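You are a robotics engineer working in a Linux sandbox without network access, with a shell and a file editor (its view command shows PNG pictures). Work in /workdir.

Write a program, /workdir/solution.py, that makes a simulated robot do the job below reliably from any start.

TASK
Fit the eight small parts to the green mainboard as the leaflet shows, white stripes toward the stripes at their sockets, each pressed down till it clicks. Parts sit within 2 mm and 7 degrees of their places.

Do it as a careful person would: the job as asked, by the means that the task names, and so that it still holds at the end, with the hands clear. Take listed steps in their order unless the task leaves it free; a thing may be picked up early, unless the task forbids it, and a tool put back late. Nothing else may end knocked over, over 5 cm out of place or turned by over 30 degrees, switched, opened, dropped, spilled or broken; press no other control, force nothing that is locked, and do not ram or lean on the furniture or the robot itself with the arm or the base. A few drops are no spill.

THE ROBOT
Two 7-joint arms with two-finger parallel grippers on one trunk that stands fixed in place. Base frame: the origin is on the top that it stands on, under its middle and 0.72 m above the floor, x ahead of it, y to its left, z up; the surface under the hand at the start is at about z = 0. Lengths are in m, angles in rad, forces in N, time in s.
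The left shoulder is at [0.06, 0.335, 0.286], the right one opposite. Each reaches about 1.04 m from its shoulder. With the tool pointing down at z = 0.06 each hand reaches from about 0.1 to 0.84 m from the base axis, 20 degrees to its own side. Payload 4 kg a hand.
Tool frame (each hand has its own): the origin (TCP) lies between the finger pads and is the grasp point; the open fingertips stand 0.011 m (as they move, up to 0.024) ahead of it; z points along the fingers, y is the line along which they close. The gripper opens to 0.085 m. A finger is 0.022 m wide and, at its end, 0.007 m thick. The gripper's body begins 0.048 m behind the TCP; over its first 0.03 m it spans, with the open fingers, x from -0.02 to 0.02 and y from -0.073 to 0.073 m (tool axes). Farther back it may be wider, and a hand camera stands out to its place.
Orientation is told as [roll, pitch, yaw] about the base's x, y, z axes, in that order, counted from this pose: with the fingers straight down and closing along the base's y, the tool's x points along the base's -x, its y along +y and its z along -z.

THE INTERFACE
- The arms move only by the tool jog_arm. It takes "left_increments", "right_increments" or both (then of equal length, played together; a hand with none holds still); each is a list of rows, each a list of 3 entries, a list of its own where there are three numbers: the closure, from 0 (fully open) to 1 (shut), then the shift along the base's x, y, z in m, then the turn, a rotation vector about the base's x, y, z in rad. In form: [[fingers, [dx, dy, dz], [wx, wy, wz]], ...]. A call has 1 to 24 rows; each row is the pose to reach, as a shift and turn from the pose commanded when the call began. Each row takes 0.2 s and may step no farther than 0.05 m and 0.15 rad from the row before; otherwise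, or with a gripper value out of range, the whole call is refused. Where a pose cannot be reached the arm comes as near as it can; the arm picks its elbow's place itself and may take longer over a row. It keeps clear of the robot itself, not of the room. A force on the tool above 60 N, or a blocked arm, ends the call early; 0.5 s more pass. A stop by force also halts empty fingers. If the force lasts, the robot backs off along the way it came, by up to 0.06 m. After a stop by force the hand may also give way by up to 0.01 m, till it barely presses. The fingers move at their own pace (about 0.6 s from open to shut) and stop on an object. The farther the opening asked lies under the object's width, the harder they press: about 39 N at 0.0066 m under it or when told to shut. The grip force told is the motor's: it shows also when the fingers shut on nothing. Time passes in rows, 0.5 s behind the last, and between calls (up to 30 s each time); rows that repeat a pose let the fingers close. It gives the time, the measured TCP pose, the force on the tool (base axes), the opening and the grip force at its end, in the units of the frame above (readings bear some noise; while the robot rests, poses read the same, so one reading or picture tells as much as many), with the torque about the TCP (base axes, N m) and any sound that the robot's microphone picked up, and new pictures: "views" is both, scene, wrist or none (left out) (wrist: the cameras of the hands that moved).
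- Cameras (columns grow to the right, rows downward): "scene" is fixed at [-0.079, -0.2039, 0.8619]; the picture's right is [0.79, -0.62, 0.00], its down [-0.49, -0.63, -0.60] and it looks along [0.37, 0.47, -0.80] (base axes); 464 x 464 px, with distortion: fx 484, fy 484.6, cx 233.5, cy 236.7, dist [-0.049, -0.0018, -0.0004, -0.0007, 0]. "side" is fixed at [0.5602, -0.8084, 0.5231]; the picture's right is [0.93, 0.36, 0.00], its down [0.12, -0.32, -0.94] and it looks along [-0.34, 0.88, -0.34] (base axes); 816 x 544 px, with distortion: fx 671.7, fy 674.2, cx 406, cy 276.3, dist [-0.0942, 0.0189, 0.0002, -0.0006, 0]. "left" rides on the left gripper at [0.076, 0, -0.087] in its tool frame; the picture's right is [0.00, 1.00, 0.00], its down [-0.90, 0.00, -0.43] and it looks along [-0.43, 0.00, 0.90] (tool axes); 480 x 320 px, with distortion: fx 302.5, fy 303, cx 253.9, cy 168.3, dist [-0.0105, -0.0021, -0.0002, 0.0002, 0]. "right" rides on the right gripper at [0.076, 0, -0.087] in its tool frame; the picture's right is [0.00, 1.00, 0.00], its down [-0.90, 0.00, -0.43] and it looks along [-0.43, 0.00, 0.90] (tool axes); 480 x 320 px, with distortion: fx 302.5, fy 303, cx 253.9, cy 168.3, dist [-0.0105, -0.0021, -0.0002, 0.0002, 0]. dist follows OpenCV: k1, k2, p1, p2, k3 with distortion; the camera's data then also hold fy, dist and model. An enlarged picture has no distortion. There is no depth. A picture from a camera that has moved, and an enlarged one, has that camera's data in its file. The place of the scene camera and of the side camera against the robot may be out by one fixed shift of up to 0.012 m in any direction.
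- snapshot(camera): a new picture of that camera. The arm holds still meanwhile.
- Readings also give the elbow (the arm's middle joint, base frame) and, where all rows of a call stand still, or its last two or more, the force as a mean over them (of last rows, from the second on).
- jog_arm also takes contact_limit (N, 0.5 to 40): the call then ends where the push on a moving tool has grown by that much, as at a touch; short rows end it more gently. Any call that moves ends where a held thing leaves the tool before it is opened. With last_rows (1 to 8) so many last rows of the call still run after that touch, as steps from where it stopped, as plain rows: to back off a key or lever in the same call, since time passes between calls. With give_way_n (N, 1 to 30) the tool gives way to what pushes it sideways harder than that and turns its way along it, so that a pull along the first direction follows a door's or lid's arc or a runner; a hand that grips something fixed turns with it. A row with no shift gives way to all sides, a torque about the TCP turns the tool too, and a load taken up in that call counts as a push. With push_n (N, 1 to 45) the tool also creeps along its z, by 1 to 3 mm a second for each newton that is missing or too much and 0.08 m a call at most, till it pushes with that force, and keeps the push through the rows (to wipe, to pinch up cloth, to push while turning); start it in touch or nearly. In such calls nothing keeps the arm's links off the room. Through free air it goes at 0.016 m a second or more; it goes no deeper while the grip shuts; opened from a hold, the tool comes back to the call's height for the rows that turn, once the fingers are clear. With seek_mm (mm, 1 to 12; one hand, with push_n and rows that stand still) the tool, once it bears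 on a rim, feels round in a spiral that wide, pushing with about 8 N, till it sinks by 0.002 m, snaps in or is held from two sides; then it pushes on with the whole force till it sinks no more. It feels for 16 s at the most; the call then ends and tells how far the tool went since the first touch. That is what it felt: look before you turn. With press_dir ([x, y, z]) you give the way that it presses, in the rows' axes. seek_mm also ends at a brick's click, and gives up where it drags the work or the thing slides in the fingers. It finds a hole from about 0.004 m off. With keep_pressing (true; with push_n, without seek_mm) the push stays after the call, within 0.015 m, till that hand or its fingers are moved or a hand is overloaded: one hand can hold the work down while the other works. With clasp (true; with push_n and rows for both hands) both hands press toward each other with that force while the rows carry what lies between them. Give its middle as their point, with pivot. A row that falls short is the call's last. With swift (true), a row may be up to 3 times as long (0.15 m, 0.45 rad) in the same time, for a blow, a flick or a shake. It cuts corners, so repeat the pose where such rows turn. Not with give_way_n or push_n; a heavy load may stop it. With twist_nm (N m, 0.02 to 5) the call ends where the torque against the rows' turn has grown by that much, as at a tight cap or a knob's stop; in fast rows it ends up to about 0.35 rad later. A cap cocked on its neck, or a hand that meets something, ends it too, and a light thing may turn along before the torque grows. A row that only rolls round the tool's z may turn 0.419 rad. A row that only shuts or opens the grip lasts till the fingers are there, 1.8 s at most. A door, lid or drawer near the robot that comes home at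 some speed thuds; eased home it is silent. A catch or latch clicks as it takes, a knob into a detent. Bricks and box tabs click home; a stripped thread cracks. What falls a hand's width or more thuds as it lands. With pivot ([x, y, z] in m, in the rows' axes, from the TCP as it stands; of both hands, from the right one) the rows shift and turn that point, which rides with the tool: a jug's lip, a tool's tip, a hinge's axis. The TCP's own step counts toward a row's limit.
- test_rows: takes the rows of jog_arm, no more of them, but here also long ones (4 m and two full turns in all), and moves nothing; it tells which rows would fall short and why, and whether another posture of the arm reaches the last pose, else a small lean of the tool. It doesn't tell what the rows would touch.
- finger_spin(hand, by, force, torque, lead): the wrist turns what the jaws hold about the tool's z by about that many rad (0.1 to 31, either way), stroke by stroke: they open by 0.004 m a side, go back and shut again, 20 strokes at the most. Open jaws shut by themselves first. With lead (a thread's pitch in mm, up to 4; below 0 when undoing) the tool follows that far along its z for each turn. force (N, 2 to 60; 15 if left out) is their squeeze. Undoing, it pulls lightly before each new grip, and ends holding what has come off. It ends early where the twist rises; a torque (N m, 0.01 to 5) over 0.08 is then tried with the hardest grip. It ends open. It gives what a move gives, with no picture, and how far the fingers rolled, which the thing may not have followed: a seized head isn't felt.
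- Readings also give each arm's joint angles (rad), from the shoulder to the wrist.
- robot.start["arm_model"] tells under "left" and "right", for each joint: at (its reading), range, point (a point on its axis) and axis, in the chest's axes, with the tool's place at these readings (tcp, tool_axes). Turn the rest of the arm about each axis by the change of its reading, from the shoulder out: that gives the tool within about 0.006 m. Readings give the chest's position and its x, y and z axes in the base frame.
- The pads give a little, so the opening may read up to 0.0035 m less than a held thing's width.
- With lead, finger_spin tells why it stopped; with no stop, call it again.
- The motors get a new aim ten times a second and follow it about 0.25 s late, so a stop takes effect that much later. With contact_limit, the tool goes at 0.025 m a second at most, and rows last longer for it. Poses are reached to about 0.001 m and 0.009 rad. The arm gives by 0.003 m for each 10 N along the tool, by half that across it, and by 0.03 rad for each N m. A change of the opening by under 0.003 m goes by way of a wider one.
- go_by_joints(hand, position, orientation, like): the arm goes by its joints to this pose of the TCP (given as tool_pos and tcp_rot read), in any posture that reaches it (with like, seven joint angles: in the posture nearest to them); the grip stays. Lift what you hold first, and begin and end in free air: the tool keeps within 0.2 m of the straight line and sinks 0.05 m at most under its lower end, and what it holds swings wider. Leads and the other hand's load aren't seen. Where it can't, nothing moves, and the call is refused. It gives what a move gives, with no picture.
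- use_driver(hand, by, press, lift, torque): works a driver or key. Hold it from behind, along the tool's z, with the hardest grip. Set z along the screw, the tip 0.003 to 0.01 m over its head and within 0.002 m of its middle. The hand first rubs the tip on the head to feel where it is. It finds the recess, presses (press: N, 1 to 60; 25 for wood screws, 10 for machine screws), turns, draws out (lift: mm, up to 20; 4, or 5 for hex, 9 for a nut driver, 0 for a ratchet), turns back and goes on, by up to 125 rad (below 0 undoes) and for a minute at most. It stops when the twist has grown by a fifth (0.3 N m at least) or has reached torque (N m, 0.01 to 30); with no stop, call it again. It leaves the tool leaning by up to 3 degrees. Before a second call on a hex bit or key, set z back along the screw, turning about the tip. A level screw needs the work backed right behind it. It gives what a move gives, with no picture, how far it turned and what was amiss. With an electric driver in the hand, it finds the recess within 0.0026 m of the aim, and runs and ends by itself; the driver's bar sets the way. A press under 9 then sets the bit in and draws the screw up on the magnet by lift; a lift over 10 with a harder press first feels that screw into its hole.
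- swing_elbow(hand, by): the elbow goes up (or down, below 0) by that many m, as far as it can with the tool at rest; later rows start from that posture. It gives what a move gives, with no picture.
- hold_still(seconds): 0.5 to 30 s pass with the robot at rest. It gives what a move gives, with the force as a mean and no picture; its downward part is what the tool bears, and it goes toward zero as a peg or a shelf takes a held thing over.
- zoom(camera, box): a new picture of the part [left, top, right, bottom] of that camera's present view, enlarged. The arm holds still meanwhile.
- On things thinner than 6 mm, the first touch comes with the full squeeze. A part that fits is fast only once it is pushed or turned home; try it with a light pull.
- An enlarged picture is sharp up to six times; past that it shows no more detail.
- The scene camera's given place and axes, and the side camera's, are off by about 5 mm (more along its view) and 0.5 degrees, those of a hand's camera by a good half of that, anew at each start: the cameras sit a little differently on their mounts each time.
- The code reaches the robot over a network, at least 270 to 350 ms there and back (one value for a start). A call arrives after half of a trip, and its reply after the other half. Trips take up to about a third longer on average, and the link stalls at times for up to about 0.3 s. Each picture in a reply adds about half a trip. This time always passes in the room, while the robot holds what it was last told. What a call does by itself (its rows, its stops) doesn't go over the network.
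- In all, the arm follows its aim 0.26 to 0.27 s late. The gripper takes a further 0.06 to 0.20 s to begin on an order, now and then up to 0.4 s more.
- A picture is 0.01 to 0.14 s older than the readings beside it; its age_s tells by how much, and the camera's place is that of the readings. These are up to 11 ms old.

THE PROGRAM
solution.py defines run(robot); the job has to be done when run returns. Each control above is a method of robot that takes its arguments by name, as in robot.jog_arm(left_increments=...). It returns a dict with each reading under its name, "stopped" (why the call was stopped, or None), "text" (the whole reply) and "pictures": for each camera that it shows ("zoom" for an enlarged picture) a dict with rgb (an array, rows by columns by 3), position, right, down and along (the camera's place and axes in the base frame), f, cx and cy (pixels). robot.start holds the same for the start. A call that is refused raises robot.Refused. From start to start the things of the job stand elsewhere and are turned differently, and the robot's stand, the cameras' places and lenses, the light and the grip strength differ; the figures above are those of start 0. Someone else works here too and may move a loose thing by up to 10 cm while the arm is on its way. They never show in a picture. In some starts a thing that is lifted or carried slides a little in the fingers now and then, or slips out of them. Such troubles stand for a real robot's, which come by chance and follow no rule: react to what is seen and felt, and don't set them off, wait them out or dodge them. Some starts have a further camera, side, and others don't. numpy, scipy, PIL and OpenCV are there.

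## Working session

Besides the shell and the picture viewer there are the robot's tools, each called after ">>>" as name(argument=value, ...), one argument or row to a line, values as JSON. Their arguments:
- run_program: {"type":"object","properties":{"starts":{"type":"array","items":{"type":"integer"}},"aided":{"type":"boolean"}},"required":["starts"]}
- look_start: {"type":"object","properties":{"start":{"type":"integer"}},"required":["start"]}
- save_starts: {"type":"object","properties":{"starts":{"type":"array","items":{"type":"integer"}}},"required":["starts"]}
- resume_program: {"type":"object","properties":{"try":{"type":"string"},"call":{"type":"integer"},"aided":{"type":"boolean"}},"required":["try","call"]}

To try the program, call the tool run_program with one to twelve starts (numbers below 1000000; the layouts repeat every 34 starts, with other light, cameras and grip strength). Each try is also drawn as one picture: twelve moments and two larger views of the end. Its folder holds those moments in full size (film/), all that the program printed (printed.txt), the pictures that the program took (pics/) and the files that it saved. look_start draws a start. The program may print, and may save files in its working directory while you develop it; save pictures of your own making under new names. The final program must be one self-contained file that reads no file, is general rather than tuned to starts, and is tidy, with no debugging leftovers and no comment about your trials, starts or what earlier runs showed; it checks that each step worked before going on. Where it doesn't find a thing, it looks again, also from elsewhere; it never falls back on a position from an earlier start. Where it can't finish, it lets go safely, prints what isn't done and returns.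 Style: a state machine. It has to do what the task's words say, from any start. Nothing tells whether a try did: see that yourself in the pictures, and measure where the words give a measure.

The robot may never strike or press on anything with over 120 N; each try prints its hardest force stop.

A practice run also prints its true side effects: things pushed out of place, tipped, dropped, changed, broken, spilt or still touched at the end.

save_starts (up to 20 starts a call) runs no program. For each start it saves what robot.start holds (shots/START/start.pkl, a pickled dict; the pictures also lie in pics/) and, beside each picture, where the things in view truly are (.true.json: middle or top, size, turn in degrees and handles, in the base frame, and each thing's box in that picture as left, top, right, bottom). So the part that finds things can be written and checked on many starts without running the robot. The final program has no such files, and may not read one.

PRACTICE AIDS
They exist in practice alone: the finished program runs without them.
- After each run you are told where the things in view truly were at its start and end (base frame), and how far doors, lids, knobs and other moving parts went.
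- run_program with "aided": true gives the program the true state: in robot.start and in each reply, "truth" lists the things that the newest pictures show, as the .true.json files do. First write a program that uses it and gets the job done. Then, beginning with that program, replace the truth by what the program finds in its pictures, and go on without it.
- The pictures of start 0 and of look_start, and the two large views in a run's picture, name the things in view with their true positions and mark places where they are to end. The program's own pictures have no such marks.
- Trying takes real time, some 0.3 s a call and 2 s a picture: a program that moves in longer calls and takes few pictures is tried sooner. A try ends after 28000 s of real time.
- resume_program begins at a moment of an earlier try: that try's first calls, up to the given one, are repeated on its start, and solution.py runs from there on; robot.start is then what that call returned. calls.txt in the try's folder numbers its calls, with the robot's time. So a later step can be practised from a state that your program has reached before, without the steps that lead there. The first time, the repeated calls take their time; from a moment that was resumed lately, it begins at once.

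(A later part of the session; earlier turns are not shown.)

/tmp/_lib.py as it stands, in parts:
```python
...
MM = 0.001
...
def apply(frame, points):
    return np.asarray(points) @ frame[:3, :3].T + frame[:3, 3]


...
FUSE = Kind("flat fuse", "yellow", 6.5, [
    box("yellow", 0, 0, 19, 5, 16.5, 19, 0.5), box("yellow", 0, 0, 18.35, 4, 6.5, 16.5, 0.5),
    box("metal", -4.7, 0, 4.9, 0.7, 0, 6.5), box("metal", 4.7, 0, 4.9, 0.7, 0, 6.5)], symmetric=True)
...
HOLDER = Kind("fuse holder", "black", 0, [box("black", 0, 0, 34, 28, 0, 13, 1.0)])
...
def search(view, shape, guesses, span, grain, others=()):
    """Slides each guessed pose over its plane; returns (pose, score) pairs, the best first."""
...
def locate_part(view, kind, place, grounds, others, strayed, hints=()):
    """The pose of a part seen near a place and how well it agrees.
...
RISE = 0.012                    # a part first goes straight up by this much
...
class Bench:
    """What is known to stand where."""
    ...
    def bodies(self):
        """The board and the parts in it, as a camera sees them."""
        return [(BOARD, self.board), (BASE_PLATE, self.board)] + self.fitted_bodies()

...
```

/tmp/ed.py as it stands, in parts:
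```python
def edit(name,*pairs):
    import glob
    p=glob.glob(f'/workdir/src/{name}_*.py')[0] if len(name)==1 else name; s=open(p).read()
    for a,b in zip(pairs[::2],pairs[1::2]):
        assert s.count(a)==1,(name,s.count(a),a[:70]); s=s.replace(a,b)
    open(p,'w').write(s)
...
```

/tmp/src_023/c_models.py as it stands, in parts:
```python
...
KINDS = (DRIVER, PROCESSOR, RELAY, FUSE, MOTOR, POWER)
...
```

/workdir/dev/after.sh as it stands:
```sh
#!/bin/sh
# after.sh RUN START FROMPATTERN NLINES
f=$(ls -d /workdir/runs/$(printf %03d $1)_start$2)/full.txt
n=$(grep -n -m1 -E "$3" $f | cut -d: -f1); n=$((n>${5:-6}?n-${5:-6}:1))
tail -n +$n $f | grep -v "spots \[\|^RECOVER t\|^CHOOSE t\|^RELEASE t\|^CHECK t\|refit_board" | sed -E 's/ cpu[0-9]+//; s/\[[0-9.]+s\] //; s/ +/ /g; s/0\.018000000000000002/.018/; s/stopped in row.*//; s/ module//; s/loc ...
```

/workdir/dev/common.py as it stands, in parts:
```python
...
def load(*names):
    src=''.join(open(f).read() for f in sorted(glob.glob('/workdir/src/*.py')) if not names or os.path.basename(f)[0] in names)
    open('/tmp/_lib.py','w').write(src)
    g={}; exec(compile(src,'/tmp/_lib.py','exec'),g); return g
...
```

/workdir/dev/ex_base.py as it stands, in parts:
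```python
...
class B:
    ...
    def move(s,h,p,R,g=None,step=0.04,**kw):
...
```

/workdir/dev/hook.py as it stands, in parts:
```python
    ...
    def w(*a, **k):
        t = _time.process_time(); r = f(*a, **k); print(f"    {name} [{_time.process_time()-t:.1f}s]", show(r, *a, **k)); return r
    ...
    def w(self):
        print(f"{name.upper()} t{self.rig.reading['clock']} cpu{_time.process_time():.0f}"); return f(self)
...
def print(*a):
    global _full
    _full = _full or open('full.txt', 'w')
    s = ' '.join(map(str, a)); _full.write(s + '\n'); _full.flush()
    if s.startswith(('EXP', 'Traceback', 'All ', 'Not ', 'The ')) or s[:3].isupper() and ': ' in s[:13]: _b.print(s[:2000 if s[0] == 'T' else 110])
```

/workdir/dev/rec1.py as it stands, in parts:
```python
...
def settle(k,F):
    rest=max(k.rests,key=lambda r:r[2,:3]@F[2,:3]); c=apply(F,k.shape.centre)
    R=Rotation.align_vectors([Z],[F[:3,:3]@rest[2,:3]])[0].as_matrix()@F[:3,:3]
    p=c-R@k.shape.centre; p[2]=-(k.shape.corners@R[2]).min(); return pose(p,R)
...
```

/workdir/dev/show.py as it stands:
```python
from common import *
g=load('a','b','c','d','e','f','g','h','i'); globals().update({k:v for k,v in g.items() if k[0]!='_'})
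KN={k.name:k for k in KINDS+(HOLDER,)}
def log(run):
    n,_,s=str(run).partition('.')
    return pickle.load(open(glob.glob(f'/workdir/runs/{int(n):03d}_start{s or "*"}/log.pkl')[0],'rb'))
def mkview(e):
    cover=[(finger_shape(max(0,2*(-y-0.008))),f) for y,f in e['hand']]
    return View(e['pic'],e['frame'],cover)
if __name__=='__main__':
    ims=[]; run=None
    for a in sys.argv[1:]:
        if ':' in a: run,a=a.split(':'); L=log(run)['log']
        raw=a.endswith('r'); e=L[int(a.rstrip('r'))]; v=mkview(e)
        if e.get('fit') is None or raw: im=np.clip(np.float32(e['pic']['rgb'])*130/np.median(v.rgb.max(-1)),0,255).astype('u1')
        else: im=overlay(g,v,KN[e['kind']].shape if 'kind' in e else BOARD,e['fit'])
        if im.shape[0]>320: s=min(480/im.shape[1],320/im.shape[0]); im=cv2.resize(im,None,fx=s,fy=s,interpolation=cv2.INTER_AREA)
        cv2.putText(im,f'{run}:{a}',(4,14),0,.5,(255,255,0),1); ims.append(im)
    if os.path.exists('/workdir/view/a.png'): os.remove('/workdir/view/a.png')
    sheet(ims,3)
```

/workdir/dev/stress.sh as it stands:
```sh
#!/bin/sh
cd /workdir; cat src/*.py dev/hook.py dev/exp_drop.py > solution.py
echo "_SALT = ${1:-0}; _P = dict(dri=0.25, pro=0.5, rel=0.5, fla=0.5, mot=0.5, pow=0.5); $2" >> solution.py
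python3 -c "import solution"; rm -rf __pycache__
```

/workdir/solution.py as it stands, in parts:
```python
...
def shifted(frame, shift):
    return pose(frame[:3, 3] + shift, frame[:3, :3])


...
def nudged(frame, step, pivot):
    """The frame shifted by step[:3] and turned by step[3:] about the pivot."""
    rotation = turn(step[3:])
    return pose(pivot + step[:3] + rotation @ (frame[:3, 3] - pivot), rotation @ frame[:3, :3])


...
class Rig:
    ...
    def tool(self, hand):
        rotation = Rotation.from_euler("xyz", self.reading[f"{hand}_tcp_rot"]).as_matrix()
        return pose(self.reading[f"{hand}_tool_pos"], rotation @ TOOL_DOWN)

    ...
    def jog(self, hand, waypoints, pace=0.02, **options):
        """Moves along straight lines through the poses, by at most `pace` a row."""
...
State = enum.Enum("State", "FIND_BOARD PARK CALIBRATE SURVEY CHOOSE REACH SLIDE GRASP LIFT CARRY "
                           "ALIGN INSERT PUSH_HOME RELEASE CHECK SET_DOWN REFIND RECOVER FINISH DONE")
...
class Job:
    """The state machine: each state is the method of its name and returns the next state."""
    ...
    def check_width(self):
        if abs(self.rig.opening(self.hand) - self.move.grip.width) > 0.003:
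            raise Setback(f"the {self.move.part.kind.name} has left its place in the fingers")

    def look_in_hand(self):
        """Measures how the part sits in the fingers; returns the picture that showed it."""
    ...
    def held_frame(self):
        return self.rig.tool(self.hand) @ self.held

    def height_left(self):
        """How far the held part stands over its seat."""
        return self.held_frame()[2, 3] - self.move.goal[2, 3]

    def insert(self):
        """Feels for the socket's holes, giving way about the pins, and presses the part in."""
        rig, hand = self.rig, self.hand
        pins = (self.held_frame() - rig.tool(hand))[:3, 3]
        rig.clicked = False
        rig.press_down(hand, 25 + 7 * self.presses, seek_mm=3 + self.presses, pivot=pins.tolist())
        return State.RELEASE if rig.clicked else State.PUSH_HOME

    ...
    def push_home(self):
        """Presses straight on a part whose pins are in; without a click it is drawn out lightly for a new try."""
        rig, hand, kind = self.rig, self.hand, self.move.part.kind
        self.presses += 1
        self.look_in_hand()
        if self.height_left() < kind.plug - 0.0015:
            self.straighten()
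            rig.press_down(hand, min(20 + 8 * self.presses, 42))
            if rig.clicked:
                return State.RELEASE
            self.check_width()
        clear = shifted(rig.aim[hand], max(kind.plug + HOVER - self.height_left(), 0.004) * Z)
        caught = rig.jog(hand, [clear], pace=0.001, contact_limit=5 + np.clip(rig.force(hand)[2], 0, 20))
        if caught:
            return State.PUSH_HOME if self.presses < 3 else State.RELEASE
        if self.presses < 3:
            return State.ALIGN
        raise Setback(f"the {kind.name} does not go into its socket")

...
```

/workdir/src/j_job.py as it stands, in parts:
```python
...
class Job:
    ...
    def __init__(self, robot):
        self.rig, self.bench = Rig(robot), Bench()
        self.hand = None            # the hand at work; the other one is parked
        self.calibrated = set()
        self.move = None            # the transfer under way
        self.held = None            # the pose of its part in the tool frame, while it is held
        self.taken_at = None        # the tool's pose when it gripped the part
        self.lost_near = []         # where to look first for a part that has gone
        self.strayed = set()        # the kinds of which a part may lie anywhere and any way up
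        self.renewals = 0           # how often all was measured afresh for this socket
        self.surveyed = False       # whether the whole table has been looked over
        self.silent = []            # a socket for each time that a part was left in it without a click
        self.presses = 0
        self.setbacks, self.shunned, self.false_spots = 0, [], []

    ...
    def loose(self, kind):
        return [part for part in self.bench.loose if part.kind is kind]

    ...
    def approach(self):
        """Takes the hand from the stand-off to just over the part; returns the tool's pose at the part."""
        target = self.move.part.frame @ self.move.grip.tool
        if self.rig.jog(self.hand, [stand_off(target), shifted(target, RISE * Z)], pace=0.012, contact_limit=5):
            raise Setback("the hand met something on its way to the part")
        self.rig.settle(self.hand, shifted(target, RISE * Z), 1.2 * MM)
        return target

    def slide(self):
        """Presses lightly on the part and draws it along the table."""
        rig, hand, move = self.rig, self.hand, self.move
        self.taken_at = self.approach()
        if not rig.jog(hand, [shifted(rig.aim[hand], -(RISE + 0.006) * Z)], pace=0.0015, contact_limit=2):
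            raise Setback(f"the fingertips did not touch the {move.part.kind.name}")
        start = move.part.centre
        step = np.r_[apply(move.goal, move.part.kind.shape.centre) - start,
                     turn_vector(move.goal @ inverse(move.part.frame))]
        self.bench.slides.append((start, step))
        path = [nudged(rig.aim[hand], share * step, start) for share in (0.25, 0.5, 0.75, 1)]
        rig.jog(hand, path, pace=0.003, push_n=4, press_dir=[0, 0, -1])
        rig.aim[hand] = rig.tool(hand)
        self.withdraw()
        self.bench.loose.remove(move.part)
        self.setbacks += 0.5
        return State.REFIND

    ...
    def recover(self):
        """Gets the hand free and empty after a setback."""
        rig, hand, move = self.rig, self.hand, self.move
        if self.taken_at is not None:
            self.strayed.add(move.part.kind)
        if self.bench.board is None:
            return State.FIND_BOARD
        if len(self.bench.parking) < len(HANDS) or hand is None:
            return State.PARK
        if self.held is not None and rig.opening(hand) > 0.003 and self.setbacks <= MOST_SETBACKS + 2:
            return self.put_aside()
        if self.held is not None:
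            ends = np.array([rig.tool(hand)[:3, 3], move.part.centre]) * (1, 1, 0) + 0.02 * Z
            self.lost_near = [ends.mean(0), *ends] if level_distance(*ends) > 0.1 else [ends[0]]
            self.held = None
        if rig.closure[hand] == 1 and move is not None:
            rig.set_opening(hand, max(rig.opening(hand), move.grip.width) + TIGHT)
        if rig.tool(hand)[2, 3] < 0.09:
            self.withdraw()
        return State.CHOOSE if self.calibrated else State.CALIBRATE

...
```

```bash
cd /workdir && python3 - <<'E'
import sys; sys.path.insert(0,'dev'); from ed import *
edit('j','''        self.presses += 1
        self.look_in_hand()
''','''        self.presses += 1
        self.check_width()
        with contextlib.suppress(Setback):
            self.look_in_hand()
''')
E
cat > dev/exp_cock.py <<'E'


# first insertion of each part is made weak and cocked
_insert, _spoilt = Job.insert, set()
def _weak_insert(self):
    rig, hand = self.rig, self.hand
    rnd = np.random.default_rng(int(rig.reading["clock"] * 10))
    if self.move.socket in _spoilt:
        return _insert(self)
    _spoilt.add(self.move.socket)
    pins = (self.held_frame() - rig.tool(hand))[:3, 3]
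    rig.clicked = False
    a = rnd.uniform(0, 6.28); lean = rnd.uniform(0.08, 0.17) * np.array([math.cos(a), math.sin(a), 0])
    rig.jog(hand, [nudged(rig.aim[hand], np.r_[0, 0, 0, lean], self.held_frame()[:3, 3])], contact_limit=5)
    rig.jog(hand, [shifted(rig.aim[hand], -(self.height_left()) * Z)], pace=0.001, contact_limit=rnd.uniform(4, 14))
    leave = rnd.random() < 0.5
    print(f"EXP {self.move.part.kind.name[:3]} lean {lean.round(2)} left {self.height_left()*1000:.1f} click {rig.clicked} leave {leave}")
    return State.RELEASE if rig.clicked or leave else State.PUSH_HOME
Job.insert = _weak_insert
E
cat src/*.py dev/hook.py dev/exp_cock.py > solution.py; sed -i 's/if s.startswith((.EXP., /if s.startswith((/' solution.py; python3 -c "import solution"; rm -rf __pycache__
```

```text
(no output)
```

>>> run_program(
  starts=[116,132,134,129],
  aided=false,
)

```text
start 116: the program ran to its end; ended at 842 s after 358 calls; force stops 0; side effects: none; picture: runs/031_start116/film.png
truly, at the start (base frame, m): driver module middle [0.371, 0.259, 0.012], turned 38.0 degrees; driver module middle [0.274, 0.386, 0.012], turned -67.0 degrees; driver module middle [0.145, 0.276, 0.012], turned -81.0 degrees; processor module middle [0.195, 0.467, 0.01], turned 27.0 degrees; plug-in relay middle [0.339, 0.17, 0.017], turned 60.0 degrees; flat fuse middle [0.204, 0.057, 0.002], turned -81.0 degrees; motor connector middle [0.33, 0.355, 0.011], turned -54.0 degrees; power connector middle [0.27, 0.032, 0.011], turned -18.0 degrees; mainboard leaflet middle [0.546, 0.151, 0.133], turned -85.0 degrees; thumb nut middle [0.305, -0.134, 0.022], turned -90.0 degrees; ring roller middle [0.251, -0.122, 0.019], turned -90.0 degrees; thumb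 nut middle [0.305, -0.186, 0.022], turned -90.0 degrees; ring roller middle [0.213, -0.122, 0.019], turned -90.0 degrees; ring roller middle [0.251, -0.16, 0.019], turned -90.0 degrees; peg holder middle [0.265, -0.16, 0.008], turned -90.0 degrees; ring roller middle [0.213, -0.16, 0.019], turned -90.0 degrees
truly, at the end (base frame, m): driver module middle [0.281, 0.261, 0.031], turned -90.0 degrees; driver module middle [0.281, 0.185, 0.031], turned -90.0 degrees; driver module middle [0.281, 0.223, 0.031], turned -90.0 degrees; processor module middle [0.232, 0.259, 0.03], turned -90.0 degrees; plug-in relay middle [0.28, 0.145, 0.036], turned -90.0 degrees; flat fuse middle [0.227, 0.222, 0.029], turned -90.0 degrees; motor connector middle [0.225, 0.183, 0.03], turned -89.0 degrees; power connector middle [0.225, 0.145, 0.03], turned -90.0 degrees
CHECK: the driver module gave no click
CHECK: the processor module gave no click
CHECK: the motor connector gave no click
All eight parts are fitted.

start 132: the program ran to its end; ended at 1027 s after 441 calls; force stops 0; side effects: none; picture: runs/031_start132/film.png
truly, at the start (base frame, m): driver module middle [0.317, 0.35, 0.012], turned 136.0 degrees; driver module middle [0.285, 0.468, 0.012], turned 78.0 degrees; driver module middle [0.288, 0.174, 0.012], turned 45.0 degrees; processor module middle [0.046, 0.235, 0.01], turned -107.0 degrees; plug-in relay middle [0.367, 0.235, 0.017], turned -83.0 degrees; flat fuse middle [0.254, 0.513, 0.002], turned 180.0 degrees; motor connector middle [0.237, 0.063, 0.011], turned -156.0 degrees; power connector middle [0.309, 0.283, 0.011], turned 100.0 degrees; thumb nut middle [0.255, -0.084, 0.022], turned -90.0 degrees; mainboard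 leaflet middle [0.505, 0.337, 0.133], turned -88.0 degrees; ring roller middle [0.201, -0.072, 0.019], turned -90.0 degrees; thumb nut middle [0.255, -0.136, 0.022], turned -90.0 degrees; ring roller middle [0.201, -0.11, 0.019], turned -90.0 degrees; ring roller middle [0.163, -0.072, 0.019], turned -90.0 degrees; peg holder middle [0.215, -0.11, 0.008], turned -90.0 degrees; ring roller middle [0.163, -0.11, 0.019], turned -90.0 degrees
truly, at the end (base frame, m): driver module middle [0.231, 0.311, 0.031], turned -90.0 degrees; driver module middle [0.232, 0.273, 0.032], turned -91.0 degrees; driver module middle [0.231, 0.235, 0.031], turned -90.0 degrees; processor module middle [0.182, 0.308, 0.03], turned -90.0 degrees; plug-in relay middle [0.23, 0.195, 0.036], turned -90.0 degrees; flat fuse middle [0.177, 0.272, 0.03], turned -90.0 degrees; motor connector middle [0.175, 0.233, 0.03], turned -90.0 degrees; power connector middle [0.175, 0.195, 0.03], turned -90.0 degrees
CHECK: the driver module gave no click
CHECK: the driver module gave no click
LIFT: the driver module seems to be the other way round
GRASP: the fingers did not close on the processor module as planned
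REACH: the processor module is no longer where it was
CHECK: the processor module gave no click
CHECK: the power connector gave no click
All eight parts are fitted.

start 134: the program ran to its end; ended at 1657 s after 644 calls; force stops 0; side effects: none; picture: runs/031_start134/film.png
truly, at the start (base frame, m): driver module middle [0.294, 0.381, 0.012], turned -81.0 degrees; driver module middle [0.402, 0.161, 0.012], turned 172.0 degrees; driver module middle [0.378, 0.227, 0.012], turned -84.0 degrees; processor module middle [0.087, 0.233, 0.01], turned 165.0 degrees; plug-in relay middle [0.245, 0.002, 0.017], turned 74.0 degrees; flat fuse middle [0.39, 0.402, 0.002], turned 9.0 degrees; motor connector middle [0.168, 0.063, 0.011], turned -57.0 degrees; power connector middle [0.404, 0.059, 0.011], turned -134.0 degrees; thumb nut middle [0.305, -0.134, 0.022], turned -90.0 degrees; ring roller middle [0.251, -0.122, 0.019], turned -90.0 degrees; mainboard leaflet middle [0.554, 0.193, 0.133], turned -96.0 degrees; thumb nut middle [0.305, -0.186, 0.022], turned -90.0 degrees; ring roller middle [0.213, -0.122, 0.019], turned -90.0 degrees; ring roller middle [0.251, -0.16, 0.019], turned -90.0 degrees; peg holder middle [0.265, -0.16, 0.008], turned -90.0 degrees; ring roller middle [0.213, -0.16, 0.019], turned -90.0 degrees
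truly, at the end (base frame, m): driver module middle [0.281, 0.185, 0.031], turned -90.0 degrees; driver module middle [0.281, 0.222, 0.032], turned -90.0 degrees; driver module middle [0.281, 0.261, 0.031], turned -90.0 degrees; processor module middle [0.232, 0.259, 0.03], turned -89.0 degrees; plug-in relay middle [0.281, 0.145, 0.037], turned -90.0 degrees; flat fuse middle [0.227, 0.222, 0.029], turned -90.0 degrees; motor connector middle [0.225, 0.183, 0.03], turned -90.0 degrees; power connector middle [0.225, 0.145, 0.03], turned -91.0 degrees
CARRY: a move was stopped: stopped (right hand): the held thing left the tool; the commanded pose is now the m
CHECK: the relay gave no click
CARRY: a move was stopped: stopped (right hand): the held thing left the tool; the commanded pose is now the m
CARRY: a move was stopped: stopped (left hand): the held thing left the tool; the commanded pose is now the me
GRASP: the fingers did not close on the flat fuse as planned
SLIDE: the fingertips did not touch the flat fuse
SLIDE: the fingertips did not touch the flat fuse
SLIDE: the fingertips did not touch the flat fuse
CHECK: the flat fuse gave no click
ALIGN: the flat fuse has left its place in the fingers
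LIFT: the flat fuse has left its place in the fingers
CALIBRATE: there is no free route
All eight parts are fitted.

start 129: the program ran to its end; ended at 1052 s after 430 calls; force stops 0; side effects: none; picture: runs/031_start129/film.png
truly, at the start (base frame, m): driver module middle [0.107, 0.65, 0.012], turned 35.0 degrees; driver module middle [0.336, 0.521, 0.012], turned -126.0 degrees; driver module middle [0.325, 0.315, 0.012], turned -64.0 degrees; processor module middle [0.251, 0.526, 0.01], turned -68.0 degrees; plug-in relay middle [0.287, 0.369, 0.017], turned -25.0 degrees; flat fuse middle [0.335, 0.479, 0.002], turned 0.0 degrees; motor connector middle [0.223, 0.197, 0.011], turned -44.0 degrees; power connector middle [0.244, 0.088, 0.011], turned -136.0 degrees; mainboard leaflet middle [0.498, 0.451, 0.133], turned -88.0 degrees; thumb nut middle [0.255, 0.016, 0.022], turned -90.0 degrees; thumb nut middle [0.255, -0.036, 0.022], turned -90.0 degrees; ring roller middle [0.201, 0.028, 0.019], turned -90.0 degrees; ring roller middle [0.201, -0.01, 0.019], turned -90.0 degrees; peg holder middle [0.215, -0.01, 0.008], turned -90.0 degrees; ring roller middle [0.201, -0.048, 0.019], turned -90.0 degrees; reducer leaflet middle [0.529, -0.175, 0.133], turned -90.0 degrees
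truly, at the end (base frame, m): driver module middle [0.231, 0.373, 0.031], turned -90.0 degrees; driver module middle [0.231, 0.411, 0.031], turned -90.0 degrees; driver module middle [0.231, 0.335, 0.031], turned -90.0 degrees; processor module middle [0.182, 0.409, 0.03], turned -90.0 degrees; plug-in relay middle [0.23, 0.295, 0.036], turned -90.0 degrees; flat fuse middle [0.177, 0.372, 0.03], turned -90.0 degrees; motor connector middle [0.175, 0.332, 0.031], turned -91.0 degrees; power connector middle [0.175, 0.295, 0.03], turned -90.0 degrees
ALIGN: the hand was stopped on its way to the socket
GRASP: the fingers did not close on the driver module as planned
REACH: the driver module is no longer where it was
CHECK: the driver module gave no click
CHECK: the processor module gave no click
CARRY: a move was stopped: stopped (left hand): the held thing left the tool; the commanded pose is now the me
All eight parts are fitted.
```

```bash
cd /workdir && for s in 116 132 134 129; do echo "== $s"; python3 - $s <<'E'
import re,sys
out=''
for l in open(f'/workdir/runs/031_start{sys.argv[1]}/full.txt'):
    if l.startswith('EXP'): w=l.split(); out+=f"\n {w[1]} left {w[-5]} {'CLICK' if w[-3]=='True' else ''}{' leave' if w[-1]=='True' else ''}:"
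    elif l.startswith('INSERT t'): out+=' I'
    elif l.startswith('PUSH_HOME t'): out+=' P'
    elif l.startswith('LIFT t'): out+=' L'
    elif 'seated?' in l: out+=' '+re.sub(r' +',' ',l.strip())[8:]
    elif ' snap ' in l: out+='*'+('(r'+re.search(r'rot (\S+)',l)[1]+')' if 'seek' in l else '')
print(out)
E
done; dev/after.sh 31 132 "other way round" 22 9; dev/after.sh 31 134 "GRASP: the fingers did not" 26 3
```

```text
== 116
 L
 dri left 4.8  leave: L I*(r0.005) #36 [0. 0.5 0.1] [ 0.003 -0.01 0.001] a 0.73 L
 dri left 4.2 : P* #42 [-0.3 0.5 0.1] [-0.005 0.024 0.001] a 0.71 L
 dri left 4.0 : P* #49 [-0.7 0.2 -0.1] [0.002 0.003 0.002] a 0.67 L
 pro left 4.1  leave: L P I*(r0.007) #67 [ 0.5 -0.2 0.5] [ 0.011 -0.003 -0.006] a 0.70 L
 rel left 6.0 : P I*(r0.007) #75 [-0.2 0.5 -0.3] [ 0.006 -0.004 -0.001] a 0.52 L L
 fla left 5.0 : P I*(r0.018) #87 [-0.8 0.5 -0.5] [-0.003 -0.001 0.001] a 0.64 L
 mot left 4.2  leave: L I*(r0.007) #101 [0.3 0.5 0.6] [ 0.002 -0.001 0.014] a 0.81 L
 pow left 4.2 : P* #107 [-0.5 0.3 0.1] [ 0.004 -0.002 -0.001] a 0.69
== 132
 L
 dri left 4.7  leave: L
 dri left 3.8  leave: L I*(r0.010) #38 [-0.1 0.5 -0.4] [-0.007 -0.012 -0.003] a 0.69 L L I*(r0.012) #53 [-0.5 0.3 -0.1] [-0.015 -0.01 0.004] a 0.68 L
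 dri left 2.0  leave:* #63 [0.7 0.1 0.9] [ 0. -0.01 -0.003] a 0.42 L
 pro left 5.9  leave: L I*(r0.025) #79 [0.2 0.3 0.2] [-0.002 -0.026 0.014] a 0.39 L
 rel left 9.0 : P I*(r0.019) #87 [ 0.5 -0. -0.3] [ 0.012 0. -0.012] a 0.60 L L
 fla left 2.6 : P* #98 [-0.3 0. 0.2] [ 0.012 -0.001 0. ] a 0.67 L
 mot left 4.9 : P* #104 [-0.2 0.3 0.4] [ 0. 0.004 -0.005] a 0.79 L
 pow left 6.8  leave: L I*(r0.007) #119 [ 0.1 -0. -0. ] [ 0.002 -0. -0.006] a 0.71
== 134
 L
 dri left 4.0 : P* #28 [-0. 0.1 0.3] [ 0. 0.027 -0.005] a 0.73 L
 dri left 4.8 : P* #34 [0.7 0.5 0.6] [ 0.008 0.021 -0.012] a 0.65 L
 dri left 4.3 : P* #40 [-0.3 0.3 0.3] [ 0.009 -0.003 0.004] a 0.75 L
 pro left 4.7 : P I*(r0.007) #47 [-0.1 0.4 0.4] [-0.007 -0.004 -0.002] a 0.61 L L
 rel left 6.2  leave: L I*(r0.005) #70 [-0.1 1.1 0.3] [-0.004 -0. -0.002] a 0.58 L L L L
 fla left 4.7  leave: L L L L I*(r0.020) #194 [0.1 0.4 0. ] [0.003 0.001 0.001] a 0.49 L
 mot left 5.6 : P* #200 [0.2 0.5 0.5] [-0.008 0.005 0.003] a 0.81 L
 pow left 3.7 : P* #206 [-0. 0.9 0.5] [-0.003 0.003 -0.002] a 0.77 #207 [0.1 0.8 0.2] [-0.008 0.004 0.017] a 0.30
== 129
 L L
 dri left 4.1 : P* #35 [-0.9 0.9 0.6] [ 0.01 0.019 -0.002] a 0.70 L
 dri left 4.2  leave: L
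 dri left 3.8 : P* #59 [-0.3 -0.1 0.1] [ 0.002 -0.008 0.002] a 0.71 L L I*(r0.007) #69 [-0.5 -0.8 0.3] [-0.005 0.003 0.001] a 0.66 L
 pro left 4.8  leave: L I*(r0.007) #80 [ 0.4 -0.4 0.4] [-0.003 -0.004 0.001] a 0.63 L L L
 rel left 6.8 : P I*(r0.015) #102 [ 0.1 0.5 -0.5] [ 0.009 -0. -0.002] a 0.61 L
 fla left 5.2 : P I*(r0.027) #109 [-0. -0.2 0.1] [0.001 0.001 0.005] a 0.59 L
 mot left 3.9 : P* #115 [0.5 0.2 0.2] [0.004 0.013 0.015] a 0.47 L
 pow left 6.1 : P I*(r0.006) #122 [0.6 0.3 0. ] [-0.002 0.004 -0. ] a 0.63
 plan_transfer driver right socket 2 cost 0.8 (0, 0, -1) tilt 8/0 tip [ 0. 1.2 11.7] goal [230.7 234.5 19.6] yaw -90.5 tilt 0.2
REACH t274.1
 part #45 driver at [231. 235. 38.] [.018, 0.026] -> c [230.7 234.9 36.3] 24.9] yaw 89.5 tilt 9.2 a 0.56
GRASP t282.0
LIFT t298.4
 held #47 d [-0.46 0.08 0.37] rot [0.011 0.047 0.003] a 0.44 | c [224.1 234.9 113.6] .3] yaw 89.5 tilt 11.9 prior c [224.5 235. 114. ]
LIFT: the driver seems to be the other way round
SET_DOWN t305.8
 t312.1 jog {'contact_limit': 2} err [-0.3 -0.5 4. ] rot 0.003 F [0.3, -0.3, -0.4] w 0.0139 
REFIND t316.3
 part #48 driver at [178. 105. 12.] [0.0] -> c [179.2 105.1 11.6] 0. ] yaw -90.8 tilt 0.0 a 0.67
 plan_transfer driver right socket 2 cost 0.2 (0, 0, 1) tilt 0/0 tip [ 0. 1.2 11.7] goal [230.7 234.5 19.6] yaw -90.5 tilt 0.2
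REACH t316.3
 part #49 driver at [179. 105. 12.] [0.0] -> c [179.2 105.5 11.6] 0. ] yaw -90.8 tilt 0.0 a 0.66
GRASP t321.9
LIFT t333.8
 held #51 d [-0.05 0.08 -0.2 ] rot [-0. -0. 0.007] a 0.65 | c [178. 105. 90.1] .5] yaw -91.4 tilt 0.1 prior c [178.1 105. 89.9]
CARRY t337.9
ALIGN t340.9
 held #52 d [ 0.35 -0. 2.18] rot [ 0.003 -0.001 0.001] a 0.64 | c [231.4 234.5 41.9] .3] yaw -90.4 tilt 0.4 prior c [231.1 234.5 44.1]
INSERT t346.9
 t355.9 jog {'push_n': 25, 'seek_mm': 3} err [ 0.4 0.4 -9. ] rot 0.012 F [1.0, 0.1, 0.4] w 0.014 snap [-0.0005, -0.0003, -0.0052] 
GRASP t705.5
 t710.3 jog {'contact_limit': 5} err [-1.2 13.6 62.4] rot 0.051 F [0.2, 0.4, 0.3] w 0.0228 
GRASP: the fingers did not close on the flat fuse as planned
 t724.4 jog {} err [ -1.7 -8.1 -32.5] rot 0.004 F [1.0, 0.2, 0.5] w 0.0227 
 plan_transfer flat fuse right socket None cost 1.1 (270, (0, -0.3)) tilt 17/17 tip [-0.4 -9.6 21.9] goal [210.5 241.7 18.2] yaw 0.1 tilt 3.2
REACH t724.4
 part #96 flat fuse at [251. 242. 28.] [.018, 0.026] -> c [251.2 241.9 27.6] 8.1] yaw -176.1 tilt 3.1 a 0.53
 plan_transfer flat fuse right socket None cost 1.0 (270, (0, -0.3)) tilt 17/17 tip [-0.2 -8.9 22.5] goal [211.6 242.2 18.1] yaw 3.9 tilt 3.1
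REACH t736.1
 part #98 flat fuse at [251. 242. 28.] [.018, 0.026] -> c [251.1 241.7 27.7] 18.2] yaw 3.8 tilt 3.1 a 0.60
SLIDE t750.0
SLIDE: the fingertips did not touch the flat fuse
 plan_transfer flat fuse right socket None cost 1.0 (270, (0, -0.3)) tilt 17/17 tip [-0.2 -8.8 22.6] goal [211.5 242. 18.2] yaw 3.8 tilt 3.1
REACH t763.7
 part #100 flat fuse at [251. 242. 28.] [.018, 0.026] -> c [251. 242.2 27.3] 17.8] yaw 3.7 tilt 3.4 a 0.61
SLIDE t774.0
SLIDE: the fingertips did not touch the flat fuse
 plan_transfer flat fuse right socket None cost 1.1 (270, (0, -0.3)) tilt 17/17 tip [-0.2 -8.8 22.6] goal [211.4 242.6 17.8] yaw 3.7 tilt 3.4
REACH t789.5
 part #102 flat fuse at [251. 242. 27.] [.018, 0.026] -> c [250.8 241.8 27.5] 18. ] yaw 3.7 tilt 3.4 a 0.61
SLIDE t798.5
SLIDE: the fingertips did not touch the flat fuse
 plan_transfer flat fuse right socket 5 cost 4.2 (0, 340, -1) tilt 18/20 tip [ 0. -6.4 15.2] goal [227.5 222.1 20.1] yaw -90.2 tilt 0.2
REACH t813.0
 part #104 flat fuse at [251. 242. 27.] [.018, 0.026] -> c [251.2 237.9 25.5] 26.7] yaw 2.0 tilt 97.3 a 0.81
 plan_transfer flat fuse right socket None cost 1.3 (270, (0, 0)) tilt 0/0 tip [-4. 2.8 12.1] goal [242.7 236.9 26.7] yaw 65.0 tilt 97.3
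```

```bash
cd /workdir && export OMP_NUM_THREADS=1; python3 dev/show.py 31.134:94 96 98r 100r 102r 104r; grep -B9 -m1 "GRASP: the fingers did not" runs/031_start134/full.txt | cut -c1-230;  dev/after.sh 31 134 "CALIBRATE: there is no" 16 9
```

```text
    locate_part [2.2s] #92 flat fuse at [254. 244.  30.] [0.018000000000000002, 0.026] -> c [250.7 242.1  27.6] 8.1] yaw -177.1 tilt 2.2 a 0.53
    spots [0.2s] #93 32
CHOOSE t698.7 cpu70
    plan_transfer [0.3s] flat fuse right socket 5 cost 4.1 (0, 340, 1) tilt 18/20 tip [ 0.  -7.3 15.6] goal [227.5 222.1  20.1] yaw -90.2 tilt 0.2
REACH t698.7 cpu70
    locate_part [2.1s] #94 flat fuse at [251. 242.  28.] [0.018000000000000002, 0.026] -> c [250.9 242.1  27.7] 8.2] yaw -179.9 tilt 3.2 a 0.50
    spots [0.2s] #95 35
GRASP t705.5 cpu72
      t710.3 jog {'contact_limit': 5} err [-1.2 13.6 62.4] rot 0.051 F [0.2, 0.4, 0.3] w 0.0228    
GRASP: the fingers did not close on the flat fuse as planned
SET_DOWN t1328.3
 held #168 d [-0.14 -0.01 0.19] rot [-0.002 0.001 0.002] a 0.63 | c [103.9 162.3 70.4] .9] yaw -0.5 tilt 86.8 prior c [103.8 162.5 70.5]
 t1336.0 jog {'contact_limit': 2} err [0.2 1. 1.9] rot 0.003 F [0.2, -0.1, 1.3] w 0.0054 
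REFIND t1339.6
 part #169 flat fuse at [134. 156. 8.] [0.0] -> c [133. 156.7 2.1] 1.7] yaw 0.5 tilt 87.1 a 0.68
 plan_transfer flat fuse left socket 5 cost 6.2 (0, 320, -1) tilt 47/40 tip [ 0. 5.9 11.6] goal [227.1 222.2 19.3] yaw -90.2 tilt 0.2
CALIBRATE t1339.6
CALIBRATE: there is no free route
CALIBRATE t1339.6
 calibrate_mount mount [-0.8 -1.2 -2.9] [ 4.3 1.7 -6.3] board [255.5 205.1 -0.4] yaw -89.4 tilt 0.1 scatter [3.3 2.8 1.6 2.7]
 leaflet [530. 195. 134.] [461.4 201.8 1.8] yaw -95.2 tilt 62.7 a 0.32
SURVEY t1376.4
 part #177 flat fuse at [136. 154. 11.] [0.0] -> c [133.3 155.7 2.1] 1.7] yaw 1.5 tilt 87.1 a 0.59
 part #179 fuse holder at [220. 353. 11.] [0.0] -> c [219.9 355.1 6.5] 0. ] yaw 90.5 tilt 0.0 a 0.62
 part #181 motor connector at [169. 62. 11.] [0.0] -> c [167.2 61.4 10.5] -0. ] yaw -56.3 tilt 0.0 a 0.60
 part #185 power connector at [409. 57. 12.] [0.0] -> c [404.1 59.4 10.5] 0. ] yaw -133.2 tilt 0.0 a 0.70
```

View /workdir/view/a.png

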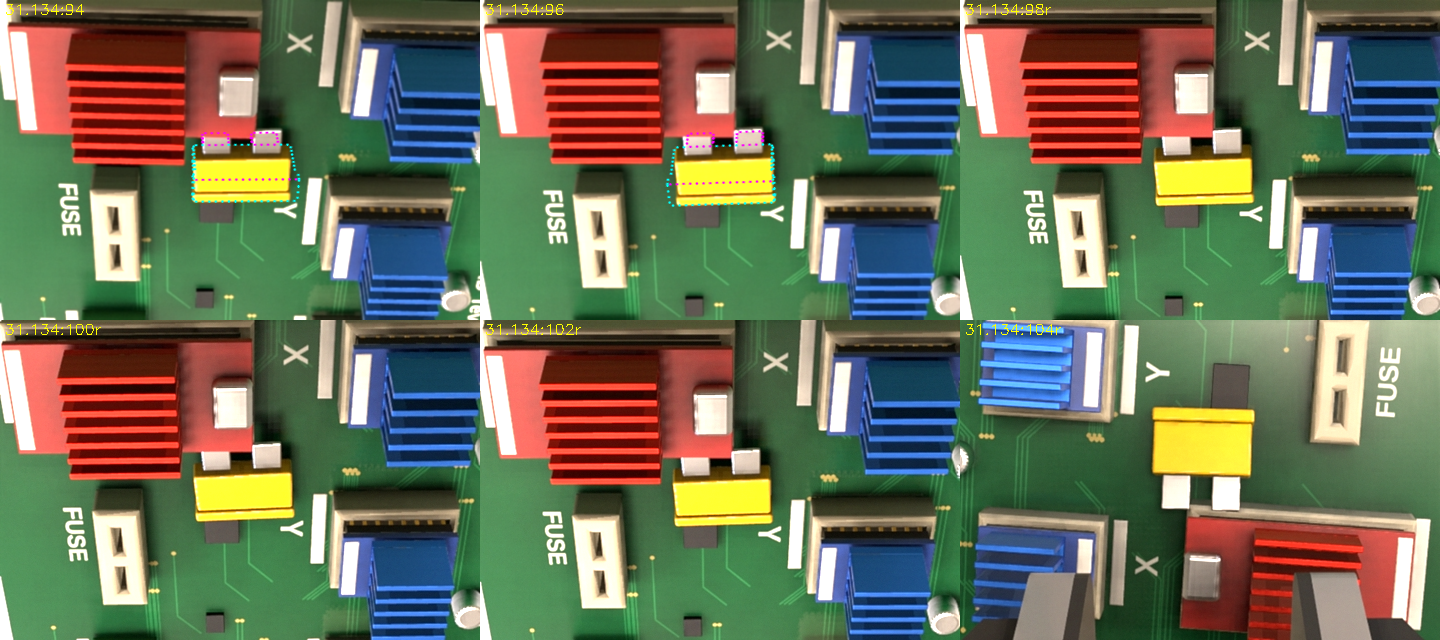

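```bash
cd /workdir && export OMP_NUM_THREADS=1; sed -n 1,34p src/c_models.py; sed -n '/^def fit_raised/,/^def locate_part/p' src/f_find.py; python3 - <<'E'
import sys; sys.path.insert(0,'dev')
from show import *
for k in KINDS:
    o=[]
    for r in k.rests:
        c=apply(r,k.shape.corners); m=apply(r,k.middle); f=c[c[:,2]<0.2*MM][:,:2]
        h=ConvexHull(f); margin=-(h.equations@np.r_[m[:2],1]).max()
        o.append(f"{r[2,:3].round(2).tolist()}:{np.degrees(np.arctan2(margin,m[2])):.0f}")
    print(k.name,*o)
E
```

```text
# ---------------------------------------------------------------- the things of the job


class Kind:
    """A type of part. Its origin is under its pins, z is up and the stripe lies toward -y."""

    def __init__(self, name, colour, plug, boxes, symmetric=False):
        self.name, self.colour, self.plug, self.symmetric = name, colour, plug * MM, symmetric
        self.plain = colour in ("grey", "black")    # a colour that many other things have too
        self.shape = Shape(boxes)
        self.rough = Shape([row for row in boxes if max(row[4] - row[1], row[5] - row[2]) > 1], 2.0)
        volume = np.prod(self.shape.high - self.shape.low, axis=1)
        self.middle = volume @ (self.shape.high + self.shape.low) / (2 * volume.sum())
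        self.rests = self.stable_rests()

    def stable_rests(self):
        """The poses in which it can rest on the table over the origin, the usual one first."""
        planes = ConvexHull(self.shape.corners).equations
        heights = -(planes[:, :3] @ self.middle + planes[:, 3])
        downs = []
        for plane, height in zip(planes, heights):
            foot = self.middle + height * plane[:3]
            fresh = all(plane[:3] @ other < 0.98 for other in downs)
            if fresh and np.max(planes[:, :3] @ foot + planes[:, 3]) < 1e-6:
                downs.append(plane[:3])
        downs.sort(key=lambda down: down @ (Y if self.symmetric else Z))
        rests = []
        for down in downs:
            rotation = Rotation.align_vectors([-Z], [down])[0].as_matrix()
            position = -rotation @ self.shape.centre
            position[2] = -(self.shape.corners @ rotation[2]).min()
            rests.append(pose(position, rotation))
        return rests

def fit_raised(view, kind, guess, others):
    """Like fit_part for a part that may lean and lie at any height on other things."""
    frame = fit_edges([view], kind.rough, guess, slack_of([0.003] * 3, [0.25] * 3), [3 * MM, 1.5 * MM], others)[0]
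    for reaches in (FINE, FINE[1:]):
        resting = supported(view, kind, frame, others)
        slack = slack_of([0.002, 0.002, 0.0003], [0.1] * 3, view.frame[:3, :3])
        frame, agreement = fit_part(view, kind, frame if resting is None else resting, slack, reaches, others)
    return frame, agreement * (0.7 if resting is None else 1)


def locate_part(view, kind, place, grounds, others, strayed, hints=()):
driver module [0.0, 0.0, 1.0]:28 [-1.0, 0.0, -0.05]:30 [1.0, 0.0, -0.05]:30 [-0.0, -0.98, -0.18]:23 [0.0, 0.92, -0.4]:34 [-0.0, 0.0, -1.0]:31
processor module [0.0, 0.0, 1.0]:40 [0.0, 0.95, 0.32]:12 [-0.0, -0.95, 0.32]:11 [-0.0, -1.0, -0.08]:1 [-0.99, 0.0, -0.1]:20 [0.99, 0.0, -0.1]:20 [-0.0, 0.0, -1.0]:42
relay [0.0, 0.0, 1.0]:21 [1.0, 0.0, 0.0]:46 [0.0, 1.0, 0.0]:43 [-0.0, -1.0, 0.0]:43 [-1.0, 0.0, 0.0]:46 [-0.0, -0.0, -1.0]:43
flat fuse [0.0, 1.0, 0.05]:69 [-1.0, 0.0, 0.03]:14 [1.0, 0.0, 0.03]:14 [0.0, 0.0, 1.0]:2 [-0.0, 0.0, -1.0]:21 [-0.0, -1.0, 0.05]:69
motor connector [0.0, 0.0, 1.0]:19 [-0.0, -1.0, 0.0]:36 [1.0, 0.0, 0.0]:25 [-1.0, 0.0, 0.0]:25 [0.0, 1.0, 0.0]:35 [-0.0, -0.01, -1.0]:34
power connector [0.0, 0.0, 1.0]:19 [-0.0, -1.0, 0.0]:37 [1.0, 0.0, 0.0]:32 [-1.0, 0.0, 0.0]:32 [0.0, 1.0, 0.0]:36 [-0.0, -0.01, -1.0]:35
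```

```bash
cd /workdir && export OMP_NUM_THREADS=1 OPENBLAS_NUM_THREADS=1; cat > dev/fuse2.py <<'E'
from show import *
import glob
allr=list(FUSE.rests); few=[r for r in allr if r[2,2]<0.9]
for f in sorted(glob.glob('/workdir/runs/0*/log.pkl')):
    try: D=pickle.load(open(f,'rb'))
    except Exception: continue
    if D.get('board') is None: continue
    B=Bench(); B.board=D['board']; B.seated=set(range(5)); n=0
    for i,e in enumerate(D['log']):
        if e['tag']=='part' and e['kind']=='flat fuse' and e['fit'] is not None and e['fit'][2,2]>0.6:
            v=mkview(e); out=f"{f.split('/')[-2]}:{i}"
            for R in (allr,few):
                FUSE.rests=R
                F,a=locate_part(v,FUSE,e['place'],e['grounds'],B.bodies(),True)
                if F is not None: out+=f" | {(apply(F,FUSE.shape.centre)*1000).round()} tilt {np.degrees(np.arccos(F[2,2])):.0f} a {a:.2f}"
            print(out,flush=True)
E
timeout 500 python3 dev/fuse2.py
```

```text
Traceback (most recent call last):
  File "/workdir/dev/fuse2.py", line 7, in <module>
    if D.get('board') is None: continue
       ^^^^^
AttributeError: 'list' object has no attribute 'get'
```

```bash
cd /workdir && export OMP_NUM_THREADS=1 OPENBLAS_NUM_THREADS=1; sed -i "s/if D.get('board') is None/if not isinstance(D,dict) or D.get('board') is None/" dev/fuse2.py; timeout 500 python3 dev/fuse2.py
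```

```text
031_start134:92 | [251. 236.  17.] tilt 96 a 0.65 | [251. 236.  17.] tilt 96 a 0.65
031_start134:94 | [251. 238.  20.] tilt 87 a 0.53 | [251. 238.  20.] tilt 87 a 0.53
031_start134:96 | [251. 238.  22.] tilt 106 a 0.71 | [251. 238.  22.] tilt 106 a 0.71
031_start134:98 | [251. 238.  21.] tilt 97 a 0.62 | [251. 238.  21.] tilt 97 a 0.62
031_start134:100 | [251. 242.  27.] tilt 4 a 0.55 | [251. 243.  25.] tilt 89 a 0.54
031_start134:102 | [251. 238.  20.] tilt 91 a 0.55 | [251. 238.  20.] tilt 91 a 0.55
031_start134:155 | [228. 224.  36.] tilt 5 a 0.67 | [225. 221.  35.] tilt 86 a 0.36
031_start134:156 | [227. 223.  35.] tilt 2 a 0.67 | [226. 216.  35.] tilt 89 a 0.44
```

```bash
cd /workdir && export OMP_NUM_THREADS=1 OPENBLAS_NUM_THREADS=1; python3 - <<'E'
import sys; sys.path.insert(0,'dev'); from ed import *
edit('c','''            foot = self.middle + height * plane[:3]
''','''            feet = self.middle + height * (plane[:3] + 0.06 * np.cross(plane[:3], [X, -X, Y, -Y, Z, -Z]))
''','np.max(planes[:, :3] @ foot + planes[:, 3]) < 1e-6','np.max(feet @ planes[:, :3].T + planes[:, 3]) < 1e-6',
'The poses in which it can rest on the table over the origin','The poses in which it rests safely on the table over the origin')
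edit('j','''        self.rig.settle(self.hand, shifted(target, RISE * Z), 1.2 * MM)
        return target
''','''        self.rig.settle(self.hand, shifted(target, RISE * Z), 1.2 * MM)
        self.taken_at = target
        return target
''','''        self.taken_at = self.approach()
''','''        self.approach()
''','''            self.strayed.add(move.part.kind)
        if self.bench.board is None:''','''            self.strayed.add(move.part.kind)
            if move.part in self.bench.loose:
                self.bench.loose.remove(move.part)
                self.lost_near = [move.part.centre]
        if self.bench.board is None:''',"# the tool's pose when it gripped the part","# the tool's pose at the part, once it may have touched it")
from show import *
for k in KINDS+(HOLDER,): print(k.name,len(k.rests),[r[2,:3].round(1).tolist() for r in k.rests])
E
timeout 400 python3 dev/rec1.py; cat dev/exp_drop.py; dev/stress.sh 5
```

```text
driver module 6 [[0.0, 0.0, 1.0], [-1.0, 0.0, -0.0], [1.0, 0.0, -0.0], [-0.0, -1.0, -0.2], [0.0, 0.9, -0.4], [-0.0, 0.0, -1.0]]
processor module 6 [[0.0, 0.0, 1.0], [0.0, 0.9, 0.3], [-0.0, -0.9, 0.3], [-1.0, 0.0, -0.1], [1.0, 0.0, -0.1], [-0.0, 0.0, -1.0]]
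relay 6 [[0.0, 0.0, 1.0], [1.0, 0.0, 0.0], [0.0, 1.0, 0.0], [-0.0, -1.0, 0.0], [-1.0, 0.0, 0.0], [-0.0, -0.0, -1.0]]
flat fuse 5 [[0.0, 1.0, 0.0], [-1.0, 0.0, 0.0], [1.0, 0.0, 0.0], [-0.0, 0.0, -1.0], [-0.0, -1.0, 0.0]]
motor connector 6 [[0.0, 0.0, 1.0], [-0.0, -1.0, 0.0], [1.0, 0.0, 0.0], [-1.0, 0.0, 0.0], [0.0, 1.0, 0.0], [-0.0, -0.0, -1.0]]
power connector 6 [[0.0, 0.0, 1.0], [-0.0, -1.0, 0.0], [1.0, 0.0, 0.0], [-1.0, 0.0, 0.0], [0.0, 1.0, 0.0], [-0.0, -0.0, -1.0]]
fuse holder 6 [[0.0, 0.0, 1.0], [0.0, 1.0, 0.0], [-1.0, 0.0, 0.0], [1.0, 0.0, 0.0], [-0.0, -1.0, 0.0], [-0.0, 0.0, -1.0]]
ok   55a lS0[33/58]=5 lF[0/0]=0 1s
ok   55b lS0[23/54]=5 lF[0/0]=0 1s
ok   47a rS1[0/0]=8 rS0[30/50]=5 rF[10/10]=1 8s
ok   47b lS0[40/39]=5 rF[10/10]=1 2s
ok   59 r~[17/17]=1 r~[17/17]=1 lF[57/30]=5 2s
ok   1036 lS1[7/7]=10 rS0[43/48]=5 rF[0/0]=0 3s


# ======== practice only: lets parts fall on the way
_carry = Job.carry; _insert = Job.insert
_dropped = set(); _rng = None; _late = False; _MIX = (0.3, 0.35)
def _let_go(self, why):
    r, h, move = self.rig, self.hand, self.move
    print(f"EXP drop {move.part.kind.name} {why} at {(r.tool(h)[:3,3]*1000).round()} over board {self.bench.beside_board(r.tool(h)[:3,3]) < 0}")
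    r.set_opening(h, move.grip.width + 0.004); r.set_opening(h, 0)
    raise Setback("induced drop")
def _insert_drop(self):
    global _late
    if not _late: return _insert(self)
    _late = False; r, h = self.rig, self.hand
    r.jog(h, [shifted(r.aim[h], (_rng.normal(0, .002), _rng.normal(0, .002), _rng.uniform(0.008, 0.02)))])
    r.set_opening(h, self.move.grip.width + 0.004); r.jog(h, [stand_off(r.aim[h])]); _let_go(self, 'hover')
def _carry_drop(self):
    global _rng, _late
    rig, hand, move = self.rig, self.hand, self.move
    _rng = _rng or np.random.default_rng(int(abs(self.bench.board[0, 3]) * 1e7) + _SALT)
    key = len(self.bench.seated)
    if key in _dropped or move.socket is None: return _carry(self)
    _dropped.add(key)
    if _rng.random() > _P[move.part.kind.name[:3]]: return _carry(self)
    u = _rng.random()
    if u < _MIX[0]:
        _late = True; return _carry(self)
    share = _rng.uniform(0.85, 1) if u < sum(_MIX) else _rng.uniform(0.0, 1)
    follow = Rig.follow
    def part_way(r, h, path):
        nodes = [r.joints(h)] + list(path); x = share * (len(nodes) - 1); n = min(int(x), len(nodes) - 2)
        follow(r, h, nodes[1:n + 1] + [nodes[n] + (x - n) * (nodes[n + 1] - nodes[n])])
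        _let_go(self, f'share {share:.2f}')
    Rig.follow = part_way
    try: return _carry(self)
    finally: Rig.follow = follow
Job.carry = _carry_drop; Job.insert = _insert_drop
```

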